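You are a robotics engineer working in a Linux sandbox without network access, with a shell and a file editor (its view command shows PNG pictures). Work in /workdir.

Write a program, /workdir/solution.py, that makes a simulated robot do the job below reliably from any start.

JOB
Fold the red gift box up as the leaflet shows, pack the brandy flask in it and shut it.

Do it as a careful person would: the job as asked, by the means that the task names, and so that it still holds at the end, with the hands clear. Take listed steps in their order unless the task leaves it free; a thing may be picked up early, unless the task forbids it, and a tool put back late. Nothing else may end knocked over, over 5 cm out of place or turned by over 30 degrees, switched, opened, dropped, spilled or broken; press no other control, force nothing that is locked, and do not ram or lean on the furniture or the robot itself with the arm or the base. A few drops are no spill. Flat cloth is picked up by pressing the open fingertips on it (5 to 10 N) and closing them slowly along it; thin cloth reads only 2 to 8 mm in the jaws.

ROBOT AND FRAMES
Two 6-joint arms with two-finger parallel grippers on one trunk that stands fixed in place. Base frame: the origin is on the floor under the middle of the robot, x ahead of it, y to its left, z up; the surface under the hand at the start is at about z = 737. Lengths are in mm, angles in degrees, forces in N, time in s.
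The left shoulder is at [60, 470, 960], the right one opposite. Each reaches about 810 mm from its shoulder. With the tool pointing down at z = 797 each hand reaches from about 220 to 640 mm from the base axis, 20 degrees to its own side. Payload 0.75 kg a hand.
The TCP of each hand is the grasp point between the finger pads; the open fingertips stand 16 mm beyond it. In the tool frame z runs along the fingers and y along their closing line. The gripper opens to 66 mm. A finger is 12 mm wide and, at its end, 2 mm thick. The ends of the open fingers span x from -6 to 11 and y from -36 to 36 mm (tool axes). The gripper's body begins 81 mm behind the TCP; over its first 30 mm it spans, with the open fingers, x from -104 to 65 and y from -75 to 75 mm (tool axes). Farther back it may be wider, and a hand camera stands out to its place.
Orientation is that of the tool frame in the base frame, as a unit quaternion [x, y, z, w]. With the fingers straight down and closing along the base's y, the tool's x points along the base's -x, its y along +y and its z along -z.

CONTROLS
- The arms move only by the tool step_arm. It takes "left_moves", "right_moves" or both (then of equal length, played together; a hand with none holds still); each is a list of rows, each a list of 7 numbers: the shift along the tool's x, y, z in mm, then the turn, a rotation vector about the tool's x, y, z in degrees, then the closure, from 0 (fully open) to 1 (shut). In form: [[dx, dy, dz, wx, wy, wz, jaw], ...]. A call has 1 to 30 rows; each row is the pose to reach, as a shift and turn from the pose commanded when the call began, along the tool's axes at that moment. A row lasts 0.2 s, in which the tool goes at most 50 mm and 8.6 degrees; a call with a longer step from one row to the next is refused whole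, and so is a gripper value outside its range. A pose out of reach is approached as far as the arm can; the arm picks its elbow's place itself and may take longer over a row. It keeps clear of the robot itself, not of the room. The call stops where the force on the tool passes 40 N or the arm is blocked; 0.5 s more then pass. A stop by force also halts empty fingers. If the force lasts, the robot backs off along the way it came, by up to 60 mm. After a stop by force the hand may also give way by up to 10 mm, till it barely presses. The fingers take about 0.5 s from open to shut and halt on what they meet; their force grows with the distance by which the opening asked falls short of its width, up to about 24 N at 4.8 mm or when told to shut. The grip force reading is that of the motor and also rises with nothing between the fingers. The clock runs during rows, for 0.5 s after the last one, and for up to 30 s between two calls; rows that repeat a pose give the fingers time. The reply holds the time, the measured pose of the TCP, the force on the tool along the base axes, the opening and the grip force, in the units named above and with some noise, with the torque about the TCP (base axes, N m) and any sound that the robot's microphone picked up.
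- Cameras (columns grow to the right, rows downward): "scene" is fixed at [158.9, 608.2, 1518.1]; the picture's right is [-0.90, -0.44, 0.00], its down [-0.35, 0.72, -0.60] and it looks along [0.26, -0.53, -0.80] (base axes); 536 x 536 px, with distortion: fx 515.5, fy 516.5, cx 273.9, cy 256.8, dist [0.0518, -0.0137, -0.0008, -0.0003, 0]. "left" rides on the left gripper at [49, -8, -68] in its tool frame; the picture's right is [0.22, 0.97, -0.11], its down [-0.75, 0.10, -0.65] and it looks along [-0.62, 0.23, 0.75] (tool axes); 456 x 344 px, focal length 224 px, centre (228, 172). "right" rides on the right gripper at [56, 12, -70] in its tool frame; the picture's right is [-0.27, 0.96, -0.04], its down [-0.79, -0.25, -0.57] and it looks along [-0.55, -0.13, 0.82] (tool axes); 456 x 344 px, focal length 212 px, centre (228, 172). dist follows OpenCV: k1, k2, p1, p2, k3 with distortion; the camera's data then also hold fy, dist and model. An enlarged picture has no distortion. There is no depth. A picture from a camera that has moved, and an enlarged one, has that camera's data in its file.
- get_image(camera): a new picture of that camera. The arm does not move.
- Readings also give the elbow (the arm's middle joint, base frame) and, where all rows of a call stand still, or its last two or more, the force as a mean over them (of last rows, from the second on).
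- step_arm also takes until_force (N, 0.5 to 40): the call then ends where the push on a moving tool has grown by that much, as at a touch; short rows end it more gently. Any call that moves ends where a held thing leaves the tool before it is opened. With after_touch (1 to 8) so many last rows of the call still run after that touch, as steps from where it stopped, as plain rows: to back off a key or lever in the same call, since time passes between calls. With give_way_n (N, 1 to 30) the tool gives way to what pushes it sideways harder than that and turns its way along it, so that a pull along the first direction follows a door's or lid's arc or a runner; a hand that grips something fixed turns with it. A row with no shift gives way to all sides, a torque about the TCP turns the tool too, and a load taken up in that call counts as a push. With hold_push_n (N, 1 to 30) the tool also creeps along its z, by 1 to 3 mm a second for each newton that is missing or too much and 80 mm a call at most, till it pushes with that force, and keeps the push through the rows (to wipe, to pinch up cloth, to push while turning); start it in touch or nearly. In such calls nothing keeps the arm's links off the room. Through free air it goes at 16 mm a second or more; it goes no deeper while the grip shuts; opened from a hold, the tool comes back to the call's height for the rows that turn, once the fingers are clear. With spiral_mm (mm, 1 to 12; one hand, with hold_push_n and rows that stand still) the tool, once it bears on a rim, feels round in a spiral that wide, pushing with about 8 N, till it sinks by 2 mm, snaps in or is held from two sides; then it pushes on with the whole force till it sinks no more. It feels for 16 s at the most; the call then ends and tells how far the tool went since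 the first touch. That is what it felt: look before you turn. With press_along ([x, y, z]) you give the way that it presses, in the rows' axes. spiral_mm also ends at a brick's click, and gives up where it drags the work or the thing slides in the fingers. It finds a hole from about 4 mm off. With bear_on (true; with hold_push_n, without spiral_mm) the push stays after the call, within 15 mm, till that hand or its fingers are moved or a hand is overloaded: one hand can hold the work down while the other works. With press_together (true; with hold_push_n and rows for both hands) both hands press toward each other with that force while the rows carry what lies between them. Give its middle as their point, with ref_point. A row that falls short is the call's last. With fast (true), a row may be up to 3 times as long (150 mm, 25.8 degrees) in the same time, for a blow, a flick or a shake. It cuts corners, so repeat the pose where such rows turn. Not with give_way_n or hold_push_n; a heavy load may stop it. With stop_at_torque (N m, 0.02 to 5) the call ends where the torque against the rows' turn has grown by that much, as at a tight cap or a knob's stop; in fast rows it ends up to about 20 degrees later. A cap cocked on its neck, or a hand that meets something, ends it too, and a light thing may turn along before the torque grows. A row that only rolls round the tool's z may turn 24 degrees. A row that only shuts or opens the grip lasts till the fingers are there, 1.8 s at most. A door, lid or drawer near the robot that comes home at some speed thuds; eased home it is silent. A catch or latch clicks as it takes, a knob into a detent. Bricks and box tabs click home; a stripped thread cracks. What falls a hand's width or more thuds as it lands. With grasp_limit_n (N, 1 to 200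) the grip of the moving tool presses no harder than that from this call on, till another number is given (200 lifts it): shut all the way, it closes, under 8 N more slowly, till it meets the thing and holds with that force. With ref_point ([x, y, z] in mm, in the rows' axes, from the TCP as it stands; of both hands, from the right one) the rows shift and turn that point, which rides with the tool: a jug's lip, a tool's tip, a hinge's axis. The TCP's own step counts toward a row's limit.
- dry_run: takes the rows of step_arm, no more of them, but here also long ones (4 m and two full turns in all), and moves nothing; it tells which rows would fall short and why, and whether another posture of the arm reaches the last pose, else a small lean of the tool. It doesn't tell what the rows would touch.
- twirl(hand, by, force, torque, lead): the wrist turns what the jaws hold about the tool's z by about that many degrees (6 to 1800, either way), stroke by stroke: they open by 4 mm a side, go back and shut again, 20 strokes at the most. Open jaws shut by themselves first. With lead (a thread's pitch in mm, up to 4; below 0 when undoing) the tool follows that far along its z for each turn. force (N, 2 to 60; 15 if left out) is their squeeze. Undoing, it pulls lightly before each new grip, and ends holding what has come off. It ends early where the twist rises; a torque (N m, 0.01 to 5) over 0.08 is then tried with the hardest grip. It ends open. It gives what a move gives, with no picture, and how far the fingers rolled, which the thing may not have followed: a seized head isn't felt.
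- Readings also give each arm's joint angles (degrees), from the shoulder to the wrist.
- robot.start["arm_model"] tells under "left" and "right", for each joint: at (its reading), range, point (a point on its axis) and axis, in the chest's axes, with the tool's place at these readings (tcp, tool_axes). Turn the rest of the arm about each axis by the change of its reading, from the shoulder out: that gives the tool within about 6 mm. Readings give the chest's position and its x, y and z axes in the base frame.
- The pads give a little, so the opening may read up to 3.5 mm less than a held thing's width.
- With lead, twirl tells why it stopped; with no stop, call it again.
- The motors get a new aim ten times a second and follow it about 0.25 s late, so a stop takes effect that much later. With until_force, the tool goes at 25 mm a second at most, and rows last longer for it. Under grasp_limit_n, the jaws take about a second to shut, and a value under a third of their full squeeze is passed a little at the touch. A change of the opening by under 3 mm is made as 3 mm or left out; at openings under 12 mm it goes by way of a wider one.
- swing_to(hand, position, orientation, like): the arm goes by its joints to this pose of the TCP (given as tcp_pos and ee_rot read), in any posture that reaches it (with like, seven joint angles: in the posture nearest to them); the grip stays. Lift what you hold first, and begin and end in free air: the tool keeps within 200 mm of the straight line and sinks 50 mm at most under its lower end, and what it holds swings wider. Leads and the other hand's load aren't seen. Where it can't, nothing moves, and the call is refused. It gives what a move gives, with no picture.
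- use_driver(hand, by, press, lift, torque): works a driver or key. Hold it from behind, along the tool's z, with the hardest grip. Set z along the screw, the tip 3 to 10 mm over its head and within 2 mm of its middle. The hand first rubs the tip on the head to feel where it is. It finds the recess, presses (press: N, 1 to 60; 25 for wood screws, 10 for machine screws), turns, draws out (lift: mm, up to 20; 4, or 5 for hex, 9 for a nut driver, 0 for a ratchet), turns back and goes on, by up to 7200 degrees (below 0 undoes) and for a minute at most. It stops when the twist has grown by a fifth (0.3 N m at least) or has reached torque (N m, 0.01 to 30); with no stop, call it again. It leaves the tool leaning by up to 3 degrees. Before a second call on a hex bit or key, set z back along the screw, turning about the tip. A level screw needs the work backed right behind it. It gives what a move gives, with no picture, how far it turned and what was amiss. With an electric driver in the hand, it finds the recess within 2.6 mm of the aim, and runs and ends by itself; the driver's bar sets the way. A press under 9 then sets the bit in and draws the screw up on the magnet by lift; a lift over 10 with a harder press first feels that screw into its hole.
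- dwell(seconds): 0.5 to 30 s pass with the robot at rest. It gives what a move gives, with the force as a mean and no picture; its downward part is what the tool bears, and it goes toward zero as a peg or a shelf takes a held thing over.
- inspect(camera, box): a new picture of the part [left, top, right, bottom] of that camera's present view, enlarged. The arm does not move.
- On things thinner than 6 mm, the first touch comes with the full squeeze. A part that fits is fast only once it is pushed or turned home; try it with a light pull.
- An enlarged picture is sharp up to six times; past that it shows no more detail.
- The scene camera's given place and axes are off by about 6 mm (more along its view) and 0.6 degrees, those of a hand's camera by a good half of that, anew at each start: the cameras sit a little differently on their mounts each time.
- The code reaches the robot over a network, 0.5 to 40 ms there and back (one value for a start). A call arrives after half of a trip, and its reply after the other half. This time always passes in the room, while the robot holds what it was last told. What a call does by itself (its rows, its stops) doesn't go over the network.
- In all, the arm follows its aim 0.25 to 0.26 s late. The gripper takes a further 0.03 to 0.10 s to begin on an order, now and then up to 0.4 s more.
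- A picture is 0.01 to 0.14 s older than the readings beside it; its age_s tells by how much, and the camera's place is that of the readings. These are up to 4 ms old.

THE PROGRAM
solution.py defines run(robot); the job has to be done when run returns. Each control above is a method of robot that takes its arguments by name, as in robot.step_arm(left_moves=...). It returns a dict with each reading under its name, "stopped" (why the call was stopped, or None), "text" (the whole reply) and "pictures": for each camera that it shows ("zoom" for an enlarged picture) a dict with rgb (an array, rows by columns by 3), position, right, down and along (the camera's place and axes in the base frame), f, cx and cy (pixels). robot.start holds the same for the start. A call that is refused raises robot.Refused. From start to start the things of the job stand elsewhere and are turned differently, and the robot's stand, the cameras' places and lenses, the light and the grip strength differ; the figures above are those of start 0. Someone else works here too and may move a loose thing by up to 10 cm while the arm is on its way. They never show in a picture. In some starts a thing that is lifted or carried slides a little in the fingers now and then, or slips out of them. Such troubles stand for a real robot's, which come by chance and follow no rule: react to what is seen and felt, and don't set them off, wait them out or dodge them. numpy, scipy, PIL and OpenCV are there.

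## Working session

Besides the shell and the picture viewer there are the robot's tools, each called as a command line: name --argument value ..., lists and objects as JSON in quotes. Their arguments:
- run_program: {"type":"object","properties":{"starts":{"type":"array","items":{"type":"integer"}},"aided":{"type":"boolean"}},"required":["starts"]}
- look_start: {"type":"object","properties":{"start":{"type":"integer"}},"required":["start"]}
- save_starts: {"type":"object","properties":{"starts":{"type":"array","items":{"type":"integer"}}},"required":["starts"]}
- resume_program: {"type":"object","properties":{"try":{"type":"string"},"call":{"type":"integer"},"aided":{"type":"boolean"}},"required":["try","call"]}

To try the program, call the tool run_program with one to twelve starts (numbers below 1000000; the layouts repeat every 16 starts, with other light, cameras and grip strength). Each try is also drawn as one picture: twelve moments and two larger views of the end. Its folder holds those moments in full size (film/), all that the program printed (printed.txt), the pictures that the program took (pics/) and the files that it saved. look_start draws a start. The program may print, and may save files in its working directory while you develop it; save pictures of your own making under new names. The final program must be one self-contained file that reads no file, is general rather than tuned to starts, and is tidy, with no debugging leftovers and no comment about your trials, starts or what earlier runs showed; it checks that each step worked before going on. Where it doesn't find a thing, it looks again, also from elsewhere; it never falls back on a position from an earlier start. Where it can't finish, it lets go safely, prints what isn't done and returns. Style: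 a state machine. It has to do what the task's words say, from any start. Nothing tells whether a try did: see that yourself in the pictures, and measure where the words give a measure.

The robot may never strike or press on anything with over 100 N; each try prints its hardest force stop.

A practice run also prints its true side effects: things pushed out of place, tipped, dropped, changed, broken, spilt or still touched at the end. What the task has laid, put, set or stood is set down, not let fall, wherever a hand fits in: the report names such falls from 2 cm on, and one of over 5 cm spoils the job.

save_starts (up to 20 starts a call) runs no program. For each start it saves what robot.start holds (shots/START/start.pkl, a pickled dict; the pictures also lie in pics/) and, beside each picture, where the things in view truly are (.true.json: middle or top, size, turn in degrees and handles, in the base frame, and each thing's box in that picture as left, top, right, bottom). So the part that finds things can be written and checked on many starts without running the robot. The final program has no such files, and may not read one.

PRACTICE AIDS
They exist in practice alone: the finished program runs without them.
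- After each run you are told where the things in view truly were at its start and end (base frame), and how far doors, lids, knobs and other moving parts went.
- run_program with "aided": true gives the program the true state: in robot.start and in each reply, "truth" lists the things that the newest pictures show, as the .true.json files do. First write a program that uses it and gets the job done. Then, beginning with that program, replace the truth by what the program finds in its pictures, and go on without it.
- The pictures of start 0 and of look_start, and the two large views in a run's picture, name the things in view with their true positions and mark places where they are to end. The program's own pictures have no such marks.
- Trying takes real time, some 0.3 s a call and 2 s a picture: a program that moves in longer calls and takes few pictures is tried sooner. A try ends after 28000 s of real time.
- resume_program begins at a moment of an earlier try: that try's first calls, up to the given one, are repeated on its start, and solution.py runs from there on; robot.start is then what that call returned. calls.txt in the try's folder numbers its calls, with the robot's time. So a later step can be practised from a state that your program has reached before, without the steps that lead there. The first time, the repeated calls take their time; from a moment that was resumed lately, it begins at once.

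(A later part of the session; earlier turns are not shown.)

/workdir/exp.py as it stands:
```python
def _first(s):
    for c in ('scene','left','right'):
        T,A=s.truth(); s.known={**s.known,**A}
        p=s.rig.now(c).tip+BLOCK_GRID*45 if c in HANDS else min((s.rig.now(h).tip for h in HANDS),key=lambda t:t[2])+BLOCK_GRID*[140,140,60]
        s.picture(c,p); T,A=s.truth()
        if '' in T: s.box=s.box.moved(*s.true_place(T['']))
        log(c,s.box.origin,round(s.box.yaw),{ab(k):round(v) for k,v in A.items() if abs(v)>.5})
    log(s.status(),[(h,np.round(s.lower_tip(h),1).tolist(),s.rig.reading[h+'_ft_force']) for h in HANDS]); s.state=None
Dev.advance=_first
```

```bash
cd /workdir && : > exp.py && wc -l src/*.py && cat src/h_job.py
```

```text
   195 src/a_kin.py
   161 src/b_model.py
   236 src/c_motion.py
   365 src/d_vision.py
   138 src/e_look.py
   458 src/f_fold.py
   155 src/g_plan.py
   357 src/h_job.py
  2065 total
# ---------------------------------------------------------------- the job

class Job(Planner):
    """The states of the job.  Each does its step, checks it and returns the name of the next state."""

    def __init__(self, robot):
        super().__init__(robot)
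        self.state = next(iter(STATES))
        self.visits = dict.fromkeys(STATES, 0)
        self.rolling = None       # where the flat blank is rolled
        self.holder = None        # the hand that holds the front wall
        self.put_down = None      # how to get rid of what the hands carry
        self.open_sides = ['right', 'left']

    def require(self, crease, low, high):
        if not low <= self.box.angles[crease] <= high:
            raise Trouble(f'the {crease} crease stands at {self.box.angles[crease]:.0f} degrees')

    def lies_off(self, place, distance=15):
        return norm(self.box.origin - place.origin) > distance or abs(self.box.yaw - place.yaw) > 8

    def hold(self, hand, press=10, angle=91):
        """Have this hand, or none, hold the box down by its front wall."""
        if self.holder not in (hand, None):
            self.leave_front_wall(self.holder, 20 if self.box.angles['right inner'] > 60 else 40)
            self.rest(self.holder)
            self.holder = None
        if hand is None:
            return
        if self.holder is None:
            self.look(hand, {'front': 50} if 'front' in self.loose else {})
            self.take_front_wall(hand, self.work_place(False))
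            self.holder = hand
        self.bear_on_front_wall(hand, press, angle)
        self.look(OTHER[hand])

    def put_side_off(self, reason):
        """Leave a side wall till the other one is locked, which squares the box."""
        self.open_sides.reverse()
        raise Trouble(f'the {self.open_sides[-1]} side wall {reason}')

    def clear_wing(self, hand):
        """Straighten a wing that has got bent into the way of the side flap."""
        wing = hand + ' wing'
        if self.box.angles[wing] > 8:
            self.twist_wing(hand, -min(self.box.angles[wing] + 12, 40), 0)
            self.look(hand, {wing: 0})
            self.require(wing, -30, 12)

    def flask_lies_at(self, place):
        return self.flask and norm(self.flask.origin - place.origin) < 15 and abs(wrap(self.flask.yaw - place.yaw)) < 12

    def pick_flask(self, grip):
        """Come down on the flask, unless it has been moved meanwhile; tell whether it is in the hand."""
        hand, planned = grip.hand, self.flask
        self.look_at_flask(hand)
        if self.flask_lies_at(planned):
            planned = self.flask
            self.rig.travel(**{hand: raised(backed(flask_way(planned, grip, OPEN), 60), 70)})
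            self.rig.go(hand, [raised(backed(flask_way(planned, grip, OPEN), 12), 20)], 15)
            self.rig.settle(hand)
            if grip.tilt < 30:
                self.glance_at_flask(hand)
            if self.flask_lies_at(planned):
                way = flask_way(self.flask, grip, OPEN)
                self.rig.go(hand, [raised(way, 20), way], 6)
                self.rig.grip(hand, 50, 40, 0, 0)
                if 47 < self.rig.gap(hand) < 59 and self.rig.now(hand).tip[2] < way.tip[2] + 6:
                    self.rig.arms[hand].loaded, self.flask = True, None
                    self.put_down = partial(self.set_flask_down, hand, way)
                    self.carry_flask(hand, [raised(self.rig.aim(hand), 16)])
                    return True
                self.rig.grip(hand, OPEN, OPEN, OPEN)
            self.rig.go(hand, [raised(backed(self.rig.aim(hand), 50), 60)], 15)
            self.flask = self.flask or planned
            self.look_at_flask(hand)
        self.rest(hand)
        return False

    def carry_flask(self, hand, ways):
        self.rig.go(hand, [way._replace(push=2 * UP) for way in ways], 12)
        if self.rig.gap(hand) < 40:
            raise Trouble('the flask slipped out of the fingers')

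    def set_flask_down(self, hand, way, gap=OPEN):
        if self.rig.gap(hand) > 40:
            above = raised(way, max(self.rig.aim(hand).tip[2] - way.tip[2], 6))
            self.carry_flask(hand, [above._replace(gap=0)])
            self.rig.go(hand, [raised(way, 6)._replace(gap=0, push=2 * UP), way._replace(gap=0, push=-UP)], 6)
        self.rig.arms[hand].loaded, self.put_down = False, None
        self.rig.grip(hand, gap, gap, gap)

    def seek_flask(self):
        self.flask = self.flask or find_flask(self.look_round(), self.box.origin[2])
        if self.flask is None:
            raise Trouble('the flask was not found')

    def flask_is_packed(self):
        if self.flask is None:
            return False
        return (np.abs(self.box.local('left', flask_points(self.flask))[:, :2]) < self.box.halves[1::-1] + 4).all()

    def move_flask_aside(self):
        grip, place = self.parking_move()
        if self.pick_flask(grip):
            goal = flask_way(place, grip, 0)
            self.carry_flask(grip.hand, [raised(goal, 16)])
            self.set_flask_down(grip.hand, goal)
            self.flask = place
            self.rig.go(grip.hand, [raised(backed(flask_way(place, grip, OPEN), 40), 80)], 15)
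            self.rest(grip.hand)

    def take_flap(self, hand):
        """Pin the blank with the other hand, see that it has stayed, and pinch its side flap."""
        other, before = OTHER[hand], self.box
        self.press_down(other, self.pin_spot(self.box, other)[0])
        self.look(hand)
        if self.lies_off(before):
            raise Trouble('the box has been moved')
        self.pinch_flap(hand)
        self.withdraw(other)
        self.rig.go(other, [backed(raised(self.rig.aim(other), 50), 70)], 15)

    def nudge_blank(self):
        hand, ways = self.nudge_route()
        self.rig.travel(**{hand: raised(ways[0], 90)})
        self.rig.go(hand, [raised(ways[0], 12)], 15)
        self.rig.go(hand, ways, 6)
        self.rig.go(hand, [raised(blend(ways[-1], ways[-2], .4), 4), raised(ways[-2], 90)._replace(push=0 * UP)])
        self.look(hand)
        self.rest(hand)

    def lift_off(self, hand):
        """Open the fingers and draw them out, but not toward the robot's frame if that is near."""
        if self.rig.arms[hand].gap < max(12, self.rig.gap(hand) - 3):
            self.rig.grip(hand, *[min(self.rig.gap(hand) + 16, OPEN)] * 3)
        aim = self.rig.aim(hand)._replace(push=0 * UP)
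        least = aim.tip + [15 - beam_distance(hand_points(*aim[:3])), -np.inf, 0]
        ways = backed(raised(aim, 15), 45), backed(raised(aim, 70), 90)
        self.rig.go(hand, [way._replace(tip=np.maximum(way.tip, least)) for way in ways])

    def let_go(self):
        """Put down what is carried, open the fingers and take both hands away."""
        with suppress(Trouble):
            if self.put_down:
                self.put_down()
        for hand in sorted(HANDS, key=lambda hand: hand == self.holder):
            self.rig.arms[hand].loaded = False
            low = self.rig.now(hand).tip[2] < TABLE_Z + 190
            for step in (self.withdraw, self.lift_off) * int(low) + (self.rest,):
                with suppress(Trouble):
                    step(hand)
        self.holder = self.put_down = None

    def advance(self):
        """Run the present state; after any trouble, let go and take stock before it is tried again."""
        self.visits[self.state] += 1
        try:
            self.state = STATES[self.state](self)
        except Trouble as trouble:
            print(f'{self.state}: {trouble}')
            self.let_go()
            with suppress(Trouble):
                if self.box:
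                    hand = 'left' if self.box.origin[1] > 100 else 'right'
                    self.look(hand, {crease: self.box.angles[crease] for crease in self.loose})
                    self.rest(hand)

    # ------------------------------------------------------------ states

    def find_things(self):
        self.survey()
        self.rolling = self.work_place(True)
        return 'clear the table'

    def clear_table(self):
        self.seek_flask()
        if self.flask_room(self.flask) > 0 and self.packing_grip(self.flask)[0] > 5:
            return 'fetch the blank'
        self.move_flask_aside()
        return 'clear the table'

    def fetch_blank(self):
        hand = max(HANDS, key=lambda hand: self.scoop_ease(self.box, hand))
        if self.scoop_ease(self.box, hand) < 8:
            self.nudge_blank()
            return 'fetch the blank'
        self.take_flap(hand)
        self.rest(OTHER[hand])
        self.slide_blank(hand, self.slide_route(hand))
        self.look(hand, {hand + ' outer': 7, hand + ' inner': 8})
        return 'raise the long walls'

    def raise_long_walls(self):
        if self.lies_off(self.rolling, 35):
            return 'fetch the blank'
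        first = min(HANDS, key=self.box.flap_lift)
        self.take_flap(first)
        self.pinch_flap(OTHER[first])
        self.box = self.box.moved(*self.rolling.origin[:2], 0)
        self.loose = [crease for crease in CREASES if not crease.endswith('top')]
        self.put_down = partial(self.lay_blank, self.work_place(False))
        self.roll_blank()
        self.put_down()
        self.put_down = None
        self.rest('left')
        self.look('right', {'front': 42, 'back': 75, 'lid': 2, 'left inner': 10, 'right inner': 10})
        self.require('front', 25, 100)
        self.require('back', 60, 100)
        return 'fold the left ears'

    def fold_ears(self, hand):
        for end, ear in ((-1, hand + ' front ear'), (1, hand + ' back ear')):
            for _ in range(3):
                if self.box.angles[ear] < 79:
                    self.hold(OTHER[hand], angle=86)
                    self.wipe_ear(hand, end)
                    self.look(hand, {ear: 88})
            self.require(ear, 70, 120)
        return 'fold the right ears' if hand == 'left' else 'fold the side walls'

    def fold_side(self):
        hand = self.open_sides[0]
        self.hold(OTHER[hand])
        outer, top, inner = (f'{hand} {crease}' for crease in ('outer', 'top', 'inner'))
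        locked = ['front', 'back', outer, top, inner, hand + ' front ear', hand + ' back ear']
        if self.box.angles[outer] < 70:
            self.clear_wing(hand)
            self.rig.heard = ''
            if self.box.kink(hand) < 50:
                self.kink_side(hand)
                self.look(hand, {outer: 20, top: 77})
            if self.box.kink(hand) < 50:
                self.put_side_off('did not keep its kink')
            self.raise_side(hand)
        elif 'click' not in self.rig.heard:
            self.straddle_side(hand)
        if 'click' not in self.rig.heard:
            self.roll_side(hand)
            self.latch_side(hand)
        if 'click' not in self.rig.heard:
            self.put_side_off('did not click home')
        self.box = self.box.folded(dict.fromkeys(locked, 90))
        self.look(hand, {outer: 90})
        self.require(outer, 70, 110)
        self.press_home(hand)
        self.box = self.box.folded(dict.fromkeys(locked, 90))
        self.loose = [crease for crease in self.loose if crease not in locked]
        self.open_sides.remove(hand)
        self.rig.heard = ''
        return 'fold the side walls' if self.open_sides else 'fold the tuck'

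    def crease_tuck(self):
        self.hold('right', 15)
        if self.box.angles['tuck'] < 55 or self.box.angles['lid'] > -20:
            self.fold_tuck('left')
            self.look('left', {'lid': -33, 'tuck': 72})
        self.require('lid', -50, -20)
        self.require('tuck', 55, 100)
        return 'fold the left wing'

    def crease_wing(self, hand):
        self.hold(OTHER[hand], 15)
        self.twist_wing(hand, 104, 58)
        self.look(hand, {hand + ' wing': 58})
        self.require(hand + ' wing', 42, 90)
        return 'fold the right wing' if hand == 'left' else 'pack the flask'

    def pack_flask(self):
        self.hold(None)
        self.seek_flask()
        if self.flask_is_packed():
            return 'guide the wings in'
        ease, grip = self.packing_grip(self.flask)
        if ease < 0:
            self.move_flask_aside()
        elif self.pick_flask(grip):
            def over(x, y, z, gap=0):
                place = Place(self.box.origin + self.box.side_axes('right') @ [x, y, CARD + z], self.box.yaw + 90 - grip.flip)
                return flask_way(place, grip, gap)

            h = self.box.size[2]
            self.carry_flask('right', [over(-25, 240, 16)])
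            self.put_down = partial(self.set_flask_down, 'right', over(-25, 240, -CARD))
            self.look('left')
            self.rest('left')
            self.carry_flask('right', [over(-25, 200, h + 22), over(-25, 0, h + 22), over(-8, 0, h + 5)])
            self.rig.settle('right')
            self.carry_flask('right', [over(0, 0, 12)])
            self.set_flask_down('right', over(1, 0, 0), 60)
            self.rig.go('right', [over(-8, 0, h + 10, 60)])
            self.flask = Place(self.box.origin, self.box.yaw + 90 - grip.flip)
            self.glance_at_flask('right')
            self.rig.go('right', [over(-40, 30, 100, 60), over(-40, 200, 130, 60)], 15)
        return 'pack the flask'

    def tuck_wings(self):
        self.look('right')
        if self.box.angles['lid'] < 0 and self.lies_off(self.work_place(False)):
            self.hold('right')
            self.hold(None)
            return 'guide the wings in'
        self.guide_wings()
        self.require('lid', 44, 70)
        self.set_lid()
        self.rest('left')
        self.look('right', {'lid': 46, 'left wing': 86, 'right wing': 86})
        self.require('lid', 36, 95)
        return 'shut the lid'

    def shut_box(self):
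        if self.box.angles['lid'] < 36:
            return 'guide the wings in'
        hand = max(HANDS, key=self.shutting_ease)
        self.back_up(OTHER[hand])
        self.look(hand)
        self.ready(hand, tool(-90, 22, 180), 30, (-40, 120, 170))
        if self.box.angles['lid'] < 68:
            self.insert_tuck(hand)
        self.press_lid(hand)
        self.withdraw(OTHER[hand], (15, 15, 20), (10, 150, 80))
        self.rest(*HANDS)
        self.box = self.box.folded({'tuck': 88, 'left wing': 88, 'right wing': 88})
        self.look('right', {'lid': 92})
        self.require('lid', max(91.5 - self.visits[self.state], 87), 100)
        return None


STATES = {'find the things': Job.find_things,
          'clear the table': Job.clear_table,
          'fetch the blank': Job.fetch_blank,
          'raise the long walls': Job.raise_long_walls,
          'fold the left ears': lambda job: job.fold_ears('left'),
          'fold the right ears': lambda job: job.fold_ears('right'),
          'fold the side walls': Job.fold_side,
          'fold the tuck': Job.crease_tuck,
          'fold the left wing': lambda job: job.crease_wing('left'),
          'fold the right wing': lambda job: job.crease_wing('right'),
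          'pack the flask': Job.pack_flask,
          'guide the wings in': Job.tuck_wings,
          'shut the lid': Job.shut_box}

MOST_VISITS = 9


def run(robot):
    job = Job(robot)
    try:
        while job.state and job.visits[job.state] < MOST_VISITS:
            job.advance()
    finally:
        job.let_go()
    if job.state:
        names = list(STATES)
        print('Not done:', ', '.join(names[names.index(job.state):]))
    else:
        print('The flask is packed and the box is shut.')
```

```bash
cd /workdir && cat src/f_fold.py
```

```text
# ---------------------------------------------------------------- folding

GRIP_X = 25.          # where along the side flaps the hands take the blank
STEEP = 18.           # the tilt at which a fingertip meets a flat flap's edge at its very bottom
TOUCHING = 1.5        # the height of a fingertip that stands on the table
SET_TIME = 6.         # how long a crease is held so that it keeps its fold


def lower_finger(axes, gap):
    """From the lower fingertip to the point between the fingertips."""
    return axes[:, 1] * np.sign(axes[2, 1]) * gap / 2


def raised(way, height):
    return way._replace(tip=way.tip + UP * height)


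def backed(way, distance):
    return way._replace(tip=way.tip - way.axes[:, 2] * distance)


def between(first, second, like):
    """The point, axes and gap that put the two fingertips at these places, with axes near the given ones."""
    across = (second - first) / norm(second - first) * np.sign((second - first) @ like[:, 1])
    flat = np.cross(across, like[:, 2])
    flat /= norm(flat)
    return (first + second) / 2, np.column_stack([flat, across, np.cross(flat, across)]), min(norm(second - first), OPEN)


def from_side(tilt):
    """The tool pointing in from its own side, with one finger over the other."""
    return tool(-90, tilt, 90)


class Folder(Looker):
    """The hands' work on the card, told for the left hand and mirrored for the right one."""

    def go(self, hand, ways, step=10):
        self.rig.go(hand, [self.box.way(hand, *way) for way in ways], step)

    def go_both(self, ways, step=10):
        self.rig.move(step, **{hand: [self.box.way(hand, *way) for way in ways] for hand in HANDS})

    def ready(self, hand, axes, gap, point=(0, 230, 130)):
        self.rig.travel(**{hand: self.box.way(hand, point, axes, gap)})

    def withdraw(self, hand, *shifts, gap=None):
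        """Stop pushing, then back away by each shift in turn."""
        aim = self.rig.aim(hand)
        self.rig.unsettle(hand)
        tips = self.rig.now(hand).tip + np.cumsum([(0, 0, 0), *shifts], 0) @ self.box.side_axes(hand).T
        self.rig.go(hand, [Way(tip, aim.axes, aim.gap if gap is None else gap) for tip in tips], 15)

    def lower_tip(self, hand):
        now = self.rig.now(hand)
        return self.box.local(hand, now.tip - lower_finger(now.axes, now.gap))

    def pinch(self, hand, *gaps):
        self.rig.grip(hand, *gaps, 0, 0)
        if not .7 < self.rig.gap(hand) < 9:
            raise Trouble(f'the card is not flat between the fingers of the {hand} hand')

    def press_down(self, hand, spot):
        """Pin the flat blank with both fingertips, braced against the other hand."""
        self.rig.travel(**{hand: backed(raised(spot, 50), 70)})
        self.rig.go(hand, [raised(spot, 11)], 15)
        self.rig.go(hand, [spot._replace(push=self.box.side_axes(hand) @ push) for push in ((0, 0, 0), (0, 0, -15), (0, -4, -15))], 4)

    def spatula(self, reach, height, tilt=55, inward=0., upward=0.):
        """The open hand with its lower fingertip `reach` beyond the crease of the flat inner wall."""
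        l, _, h = self.box.halves
        axes = from_side(tilt)
        return [GRIP_X, l + h + 4 + reach, height] + lower_finger(axes, OPEN), axes, OPEN, (0, -inward, upward)

    def flap_grip(self, angle, gap=0., lift=0.):
        """The hand on the inner wall of a side flap that is bent up by the angle."""
        l, _, h = self.box.halves
        axes = from_side(90 - angle)
        point = [GRIP_X, l + (h + 4) * cos(angle / 5) + 16 * cos(angle),
                 CARD / 2 + (h + 4) * sin(angle / 5) + 16 * sin(angle) + lift]
        return point + lower_finger(axes, max(gap - CARD, 0)), axes, gap

    def rolled_grip(self, roll, height):
        l, _, h = self.box.halves
        return (GRIP_X, l + h + 20, height), ry(roll) @ from_side(90), 0

    def touch_flap(self, hand):
        """Set the lower fingertip on the table and slide it up to the side flap's edge; tell the table's height."""
        edge = self.box.size[2]
        self.go(hand, [self.spatula(edge + 11, 8, STEEP)], 12)
        self.rig.settle(hand)
        self.go(hand, [self.spatula(edge + 9, 1, STEEP, 0, -down) for down in (0, 5)], 3)
        self.rig.arms[hand].correct_height(self.lower_tip(hand)[2] - TOUCHING)
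        table = self.lower_tip(hand)[2]
        self.go(hand, [self.spatula(edge + beyond, table, STEEP, inward, -down)
                       for beyond, inward, down in ((7, 0, 2), (1, 2, 2), (0, 4, 5))], 3)
        return table

    def scoop(self, hand):
        """Bend a flat side flap up by its edge until it keeps enough of a set for the lower finger to slide under it."""
        l, _, edge = self.box.halves

        def arc(angle, along, across=0., radius=edge):
            return self.spatula(radius * cos(angle), 2 + radius * sin(angle), STEEP,
                                along * cos(angle) + across * sin(angle), across * cos(angle) - along * sin(angle))

        for bend in (34, 42, 50, 50, None):
            table = self.touch_flap(hand)
            self.go(hand, [self.spatula(edge - tilt / 50, 2, tilt, 6, -5) for tilt in np.linspace(STEEP, 50, 13)], 3)
            _, y, z = self.lower_tip(hand)
            if y < l + 2 * edge - 2 and z < table + 2.8:
                return
            self.go(hand, [self.spatula(edge + 4, 6, 40)], 6)
            if bend:
                self.touch_flap(hand)
                self.go(hand, [arc(a, 7, min(2, a / 8)) for a in np.linspace(0, 34, 9)], 4)
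                # a flap that props the fingertip would buckle at its inner crease under the full push
                propped = self.lower_tip(hand)[1] > l + 2 * edge - 6
                self.go(hand, [arc(38, 2.5, 1) if propped else arc(bend, 7, 2)] * 6, 4)
                self.go(hand, [arc(34, 0), arc(34, 0, 0, edge + 10)], 6)
        raise Trouble(f'the {hand} hand did not get under the side flap')

    def pinch_flap(self, hand):
        edge = self.box.size[2]
        point, axes, gap, _ = self.spatula(edge + 10, 100)
        self.ready(hand, axes, gap, point)
        self.scoop(hand)
        self.go(hand, [self.spatula(edge - 12, 4.5), self.spatula(18, 7, 52), self.flap_grip(42, OPEN)], 4)
        self.go(hand, [self.flap_grip(42, gap) for gap in (50, 35, 20, 8, 0)])
        self.pinch(hand)

    def flap_release(self):
        edge = self.box.size[2]
        return ([self.flap_grip(42, gap) for gap in (12, 25, 40, 55, OPEN)]
                + [self.spatula(25, 5, 48), self.spatula(edge + 15, 5, 48), self.spatula(edge + 25, 80, 48)])

    def slide_blank(self, hand, places):
        self.rig.go(hand, [place.way(hand, *self.flap_grip(42, lift=6)) for place in places], 12)
        self.box = places[-1]
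        self.go(hand, [self.flap_grip(42)] + self.flap_release())

    def roll_blank(self):
        """With a side flap in each hand, roll the blank so that the table folds its long walls."""
        def roll(*stages):
            self.go_both([self.rolled_grip(*stage) for stage in stages], 12)

        self.go_both([self.flap_grip(42 * (1 - t), lift=100 * t) for t in np.linspace(.1, 1, 10)], 12)
        roll((0, 100), (-20, 100), (-45, 100), (-60, 88), (-70, 82), (-80, 76))
        self.rig.wait(SET_TIME)
        roll((-75, 110), (-45, 110), (0, 100), (30, 118), (60, 118), (90, 118), (120, 118), (150, 100), (180, 92))
        self.rig.wait(SET_TIME + 2)

    def lay_blank(self, place):
        """Roll the blank back from wherever it is, lay it at the place and let it go."""
        axes = self.rig.now('left').axes @ from_side(90).T
        roll = wrap(atan2(axes[0, 2], axes[0, 0]) - 50) + 50
        stages = [stage for stage in ((150, 100), (120, 118), (60, 118)) if stage[0] < roll] + [(0, 100)]
        self.go_both([self.rolled_grip(*stage) for stage in stages], 12)
        self.box = place
        self.go_both([self.flap_grip(42 * (1 - t), lift=100 * t) for t in np.linspace(1, 0, 11)], 12)
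        self.go_both(self.flap_release())

    def wall_grip(self, angle, height, press=0., inset=54.):
        """The hand shut on the front wall, which stands at the angle."""
        l, w, _ = self.box.halves
        lean = ry(angle - 90)
        return [-w, l - inset, 0] + lean @ [0, 0, height], lean @ tool(-90, 30, 180), 0, (0, 0, -press)

    def take_front_wall(self, hand, place):
        """Pinch the front wall, set it upright and draw the box by it to the place."""
        h, angle = self.box.size[2], np.clip(self.box.angles['front'], 40, 90)
        point, axes, _, _ = self.wall_grip(max(angle, 85), 4 + (h - 32) * sin(angle))
        point = point + [-.35 * h * cos(angle), 0, 0]
        gap, swerve = (OPEN, -10) if 'front' in self.loose else (36, 0)
        self.ready(hand, axes, gap, point + [0, 130, 130])
        self.go(hand, [(point + away, axes, gap) for away in ([0, 30, 75], [swerve, 0, 35], 0)], 15)
        self.rig.grip(hand, *np.arange(gap - 11, 12, -10), 0, 0)
        height = self.lower_tip(hand)[2] + 3
        upright = self.wall_grip(90, height)
        self.go(hand, [upright], 5)
        if self.rig.gap(hand) > 4:
            self.go(hand, [self.wall_grip(95, height - 3, 6), self.wall_grip(115, height - 1, 8), upright], 3)
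        self.pinch(hand)
        self.box = place.folded({'front': 90})
        self.go(hand, [upright], 6)

    def bear_on_front_wall(self, hand, press, angle):
        """Press the box down by its pinched front wall, without drawing it along."""
        inset = self.box.halves[0] - self.box.local(hand, self.rig.aim(hand).tip)[1]
        self.go(hand, [self.wall_grip(angle, self.lower_tip(hand)[2] - 2.5, push, inset) for push in (3, press)])

    def leave_front_wall(self, hand, gap):
        self.withdraw(hand)
        self.rig.grip(hand, 12, 20, gap, gap)
        self.withdraw(hand, (0, gap / 2, 50), (-25, 100, 70))

    def wipe_ear(self, hand, end):
        """Fold the front (end -1) or back (end 1) ear far in, so that it springs back to a right angle."""
        l, w, _ = self.box.halves
        lean = cos(self.box.angles['front' if end < 0 else 'back'])

        def at(angle, push=0., away=(0, 0, 0)):
            lever, axes = 32, tool(-97, 50, 90)
            if end > 0:
                # a long lever tips the free back wall least; the gripper's rail leans away from the wing above
                lever = np.interp(angle, (75, 125), (w - 13, lever))
                axes = tool(np.interp(angle, (0, 50), (-92, -72)), 50, 104)
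            inward, outward = lever * sin(angle) - 7 * cos(angle), lever * cos(angle) + 3 * sin(angle)
            point = np.add([w - inward, l - 3.1 + outward, 16 + lean * np.clip(inward, 0, 32)], away)
            return point * [end, 1, 1], axes, 0, (-end * push * cos(angle), -push * sin(angle), 0)

        overhang = 6 + 36 * lean
        self.ready(hand, at(0)[1], 0)
        self.go(hand, [at(-22, 0, (overhang, 50, 40)), at(-22, 0, (overhang, 0, 0))], 15)
        self.go(hand, [at(a, 1.2) for a in np.linspace(-10, 145 if end < 0 else 160, 17)], 6)
        self.rig.wait(SET_TIME)
        self.go(hand, [at(a) for a in range(150, 59, -15)] + [at(60, 0, (0, 70, 70))], 8)

    def on_lid(self, lid, point):
        """A point given as (behind the lid, Y, from the lid's hinge), with the lid at that angle."""
        _, w, h = self.box.halves
        return [w, 0, CARD / 2] + ry(90 - self.box.angles['back']) @ ([0, 0, h] + ry(-lid) @ point)

    def on_tuck(self, lid, tuck, point):
        return self.on_lid(lid, [0, 0, self.box.size[1] - 2.7] + ry(-tuck) @ point)

    def tuck_grip(self, lid, tuck, gap=0., push=0., out=0.):
        axes = ry(-lid - tuck) @ tool(-90, 65, 0)
        point = self.on_tuck(lid, tuck, [0, self.box.halves[0] - 34, 22])
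        return point - out * axes[:, 2], axes, gap, ry(-lid) @ [push, 0, 0]

    def fold_tuck(self, hand):
        """Take the tuck by its corner, bend the lid back out of the flask's way and roll the tuck over."""
        start = self.box.angles['lid'], self.box.angles['tuck']
        point, axes, gap, _ = self.tuck_grip(*start, 45, out=100)
        self.ready(hand, axes, gap, point)
        self.go(hand, [self.tuck_grip(*start, gap)])
        self.pinch(hand, 30, 15)
        self.go(hand, [self.tuck_grip(*angles, push=3.5) for angles in np.linspace(start, (-60, 72), 7)[1:]]
                + [self.tuck_grip(-60, a, push=4) for a in (90, 107, 124)], 6)
        self.rig.wait(SET_TIME)
        self.go(hand, [self.tuck_grip(-60, 100, push=2), self.tuck_grip(-50, 80, push=1), self.tuck_grip(-35, 72)], 6)
        self.rig.grip(hand, 12, 16, 16)
        self.go(hand, [self.tuck_grip(-35, 72, 16, out=100)])

    def twist_wing(self, hand, peak, rest):
        """Pinch a wing and turn it round its crease, which puts no load on the lid's hinge; let it go where it will rest."""
        l, lid = self.box.halves[0], self.box.angles['lid']

        def at(angle, gap=0., out=0.):
            axes = ry(90 - self.box.angles['back'] - lid) @ rz(angle) @ tool(-90, 56, 180)
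            return self.on_lid(lid, [0, l - 10.8, 52] + rz(angle) @ [0, 19, 0]) - out * axes[:, 2], axes, gap

        start = self.box.angles[hand + ' wing']
        point, axes, gap = at(0, 40, 100)
        self.ready(hand, axes, gap, point)
        self.go(hand, [at(start, 40, 60), at(start, 40)])
        self.pinch(hand, 30, 15)
        self.go(hand, [at(a) for a in np.linspace(start, peak, 14)])
        self.rig.wait(SET_TIME)
        self.go(hand, [at(a) for a in np.linspace(peak, rest, 4)[1:]])
        self.rig.grip(hand, 12, 16, 16)
        self.go(hand, [at(a, 16, 60) for a in (rest, rest / 2, 0)])

    def wing_guides(self, lid, out=0., inward=0.):
        """Both hands on the wings.  The left hand's spare finger is behind the lid, the right one's on the tuck."""
        l, w, h = self.box.halves
        behind, above = ry(-lid) @ tool(-120, 70, 0), ry(-lid) @ tool(-90, 56, 90) @ ry(.3 * lid)
        fork = self.on_lid(lid, [-9, l - 20 + out, 1.4 * w - lid / 8])
        prong = self.on_lid(lid, [7 - .6 * h, l - 31, 2 * w - 21 + lid / 20]) - 1.3 * out * above[:, 2]
        return {'left': self.box.way('left', fork, behind, 28, ry(-lid) @ [0, -inward, 0]),
                'right': self.box.way('right', prong, above, 50, ry(-lid) @ [0, -inward, -inward])}

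    def tip_lid(self, step, *stages):
        self.rig.move(step, **{hand: [self.wing_guides(*stage)[hand] for stage in stages] for hand in HANDS})
        self.rig.settle(*HANDS)

    def guide_wings(self):
        """Press both wings in and tip the lid forward until they are between the side walls; the box may slide meanwhile."""
        start = min(self.box.angles['lid'], 20)
        self.rig.travel(**self.wing_guides(start, 85))
        self.tip_lid(10, (start, 35))
        self.glance()
        self.tip_lid(3, (start, 20), (start + 2, 10, .8), (start + 6, 0, 1.6))
        for lid in (-5, 20, 38, 54):
            if lid > start + 10:
                self.glance({'lid': max(lid - 22, start), 'left wing': 100, 'right wing': 100})
                self.tip_lid(3, *((a, 0, 1.6) for a in np.linspace(max(lid - 22, start), lid, 4)[1:]))
        self.glance({'lid': 54})

    def set_lid(self):
        """With one fingertip on the left wall, bend the lid on until it stays far enough forward to keep the wings in."""
        l, w, h = self.box.halves

        def planted(lid, press=7.):
            lower = np.r_[self.on_lid(62, [-21, l - 8, 1.4 * w - 7])[:2], h + 6]
            upper = self.on_lid(lid, [3, l - 25, 1.4 * w - 7])
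            return self.box.way('left', *between(lower, upper, ry(-60) @ tool(-120, 70, 0)), (0, 0, -press))

        self.rig.unsettle(*HANDS)
        self.rig.move(3, left=[planted(61, 0), planted(64), planted(70), planted(77)],
                      right=[self.wing_guides(56, out)['right'] for out in (5, 10, 24, 45)])
        self.withdraw('right', (0, 40, 30))
        self.rig.settle('left')
        self.rig.wait(SET_TIME)
        self.withdraw('left', (8, 3, 16))
        self.withdraw('left', (4, 20, 14), (3, 55, 40), gap=36)

    def backstop(self, away=(0, 0, 0), press=0.):
        return np.add([self.box.halves[1] + 1, 15, 2], away), tool(-115, 49, 90), 0, (0, 0, -press)

    def back_up(self, hand):
        """Stand the closed fingers behind the middle of the back wall, so that the box cannot slide away."""
        point, axes, gap, _ = self.backstop((20, self.box.halves[0] + 50, 70))
        self.ready(hand, axes, gap, point)
        self.go(hand, [self.backstop((16, 10, 14))], 15)
        self.rig.settle(hand)
        self.go(hand, [self.backstop((8, 0, 5)), self.backstop((0, 0, 3)), self.backstop(press=9)], 3)

    def lid_fork(self, front, rear, push):
        """The hand over the lid, given by its two fingertips."""
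        across = rear - front
        axes = ry(-atan2(across[2], across[0])) @ tool(-90, 15, 180)
        return (front + rear) / 2 + [0, -10, 0] - 6 * axes[:, 0], axes, norm(across), push

    def astride(self, lid, along=0., down=0., out=0., depth=1.):
        """One fingertip on the tuck and one on the lid, pushing along the lid and down on it."""
        _, width, h = self.box.size
        tips = self.on_tuck(lid, 116, [1.5, 0, depth * (h - 20)]), self.on_lid(lid, [2.5, 0, width + 24 - 1.35 * h])
        return self.lid_fork(*(tips + ry(-lid) @ [out / 10, 0, out]), ry(-lid) @ [-down, 0, -along])

    def insert_tuck(self, hand):
        """Slide the fork over the fold between lid and tuck, and carry it down until the tuck is behind the front wall."""
        start, astride = self.box.angles['lid'], self.astride
        self.go(hand, [astride(start, out=60)], 15)
        self.rig.settle(hand)
        self.go(hand, [astride(start, out=24), astride(start, 3, out=16), astride(start, 4.5)], 3)
        for lid in (58, 64, 70, 76):
            self.rig.settle(hand)
            self.go(hand, [astride(lid - 5, 4, 2.2), astride(lid, 4, 2.2)], 5)
        self.rig.unsettle(hand)
        self.go(hand, [astride(76, 1, 2.5), astride(78, 1, 2.5, depth=.25)], 2)

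    def press_lid(self, hand):
        def pressing(lid, push, above=0.):
            rear = self.on_lid(lid, [2.5 + above, 0, self.box.size[1] - self.box.size[2] + 16.3])
            return self.lid_fork(rear + [-50, 0, 4], rear, (0, 0, -push))

        if self.lower_tip(hand)[2] > 120:
            self.go(hand, [pressing(80, 0, 45)])
        self.go(hand, [pressing(80, 3)], 3)
        self.go(hand, [pressing(90, 5), pressing(90, 10)], 3)
        self.rig.wait(SET_TIME)
        self.withdraw(hand, (-5, 10, 40), (0, 120, 60))

    def fork(self, inner, outer, push=(0, 0)):
        """The hand over a side wall, leaning away from the lid, given by its fingertips as (beyond the wall, height)."""
        l, w, _ = self.box.halves
        inner, outer = np.array(inner, float), np.array(outer, float)
        across, middle = outer - inner, (outer + inner) / 2
        tilt = atan2(-across[1], across[0])
        axes = ry(-29 + .62 * tilt) @ tool(-90, tilt, 90)
        return (45 - w - tilt / 6, l + middle[0], middle[1]), axes, norm(across), (0, *push)

    def spade(self, y, z, push=(0, 0), gap=OPEN):
        """The hand at a side flap, given by its lower fingertip as (beyond the wall, height)."""
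        axes = tool(-90 + min(10, z / 3), 55, 90)
        return [-18, self.box.halves[0] + y, z] + lower_finger(axes, gap), axes, gap, (0, *push)

    def under_side(self, angle, radius, gap=OPEN):
        return self.spade(radius * cos(angle) + 2 * sin(angle), 2 + radius * sin(angle), (-2.7 * sin(angle), 2.7 * cos(angle)), gap)

    def kink_side(self, hand):
        """Stand the side flap up, then fold it like a knee so that the crease at the wall's top keeps a deep set."""
        h, at = self.box.size[2], self.spade

        def edge(y, z, push):
            return at(y * h - 17, h + z, push, 40)

        point, axes, gap, _ = at(2 * h + 20, 90)
        self.ready(hand, axes, gap, point)
        self.go(hand, [at(2 * h + 16, 14)], 15)
        self.go(hand, [at(2 * h + 10, 3), at(2 * h, 3), at(2 * h - 12, 7, (0, 2)), at(38, 7, (0, 2))]
                + [self.under_side(a, 32) for a in (15, 30, 45, 60)], 5)
        self.go(hand, [at(18, h + 5, (-2, 0)), at(0, h + 28, (-2, 0)), at(-30, h + 22, (-2, -1)), at(-h, h + 14, (-1, -2)),
                       edge(-1.04, 15, (-1, -2)), edge(-.45, 25, (0, -2)), edge(.05, 26, (.5, -2)), edge(.45, 15, (1, -3)),
                       edge(.55, -2, (1, -4)), edge(.27, -13, (1.5, -5))], 5)
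        self.rig.wait(SET_TIME)
        self.go(hand, [edge(.3, 13, (0, 0)), at(0, 2 * h), at(2 * h, 2 * h)], 8)

    def raise_side(self, hand):
        """Lift the kinked flap from outside, the upper fingertip on its inner wall and the lower one under its outer wall."""
        h = self.box.size[2]
        gap, start = .85 * h, max(self.box.angles[hand + ' outer'] - 15, 5)
        low = 2 + (h - 14) * sin(start)
        point, axes, _, _ = self.spade(2 * h, 2 * h, gap=gap)
        self.ready(hand, axes, gap, point)
        self.go(hand, [self.spade(2 * h, low + 12, gap=gap)], 12)
        self.go(hand, [self.spade(1.4 * h, low + 6, gap=gap), self.spade(h + 8, low + 2, (-2, -1), gap),
                       self.spade(h - 6, low + 2, (-2.5, -1), gap)], 4)
        self.go(hand, [self.under_side(a, h - 14, gap) for a in np.linspace(start + 20, 75, 4)]
                + [self.spade(3, h - 10, (-2.5, 0), gap)], 4)

    def straddle_side(self, hand):
        """Come down over a side wall that stands but is not latched."""
        h = self.box.size[2]
        point, axes, gap, _ = self.fork((-35, h + 16), (11, h - 10))
        self.ready(hand, axes, gap, np.add(point, (-10, 50, 80)))
        self.go(hand, [(point, axes, gap)])

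    def roll_side(self, hand):
        """Roll the inner wall over the ears, the outer finger keeping the outer wall upright."""
        h = self.box.size[2]
        self.go(hand, [self.fork((-33, h + 12), (3, h - 10), (-2, 0))], 5)
        self.go(hand, [self.fork((-33, h + 2), (5, h - 14), (0, -2)), self.fork((-33, h - 15), (5, h - 25), (1, -3)),
                       self.fork((-30, h - 31), (5, h - 33), (1, -3))], 5)

    def clamp(self, sway=0., press=0., gap=.01, lift=0.):
        """The hand round a rolled side wall."""
        height = self.box.size[2] - 33 + lift
        return self.fork((sway - 3 - gap / 2, height), (sway - 3 + gap / 2, height), (0, -press))

    def knead_side(self, hand):
        """Rock the double wall in a firm grip, which draws the ears home."""
        self.rig.grip(hand, 12, 12, 16, 16, 20, 20, 26, 26, 0, 0, 0, 0)
        self.go(hand, [self.clamp(sway, 20) for sway in (8, -8, 8, -8, 0)] + [self.clamp()], 5)

    def stroke_side(self, hand):
        """Slide down the double wall in a light grip, which takes the inner wall along."""
        light = 2.5 * CARD
        self.rig.grip(hand, 12, 12, 16, 16)
        self.go(hand, [self.clamp(gap=16, lift=11)], 5)
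        self.rig.grip(hand, light, light, light)
        self.go(hand, [self.clamp(0, 10, light), self.clamp(0, 0, light)], 3)

    def latch_side(self, hand):
        """Work the double wall until its tab drops into the slot."""
        self.rig.grip(hand, 30, 24, 18, *[12] * 10, 0, 0, 0)
        self.go(hand, [self.clamp(0, 3)], 3)
        for _ in range(8):
            self.knead_side(hand)
            if self.rig.gap(hand) < 13:
                self.stroke_side(hand)
            if 'click' in self.rig.heard or not 5 < self.rig.gap(hand) < 30:
                break
        self.rig.grip(hand, 12, 12, 16, 16, 20, 20, *[self.rig.gap(hand) + 21] * 2)
        self.withdraw(hand, (-15, 0, 50), (-10, 30, 30))

    def press_home(self, hand):
        l, _, h = self.box.halves
        axes = ry(-8) @ tool(-90, 3, 0)
        self.ready(hand, axes, 40, (-20, l + 70, h + 90))
        self.go(hand, [((-8, l - 6, h + 15), axes, 40)], 15)
        self.rig.settle(hand)
        self.go(hand, [((-8, l - 6, h + 5), axes, 40), ((-8, l - 6, h + 5), axes, 40, (0, 0, -21))], 4)
        self.withdraw(hand, (0, 0, 25), (-10, 70, 60))
```

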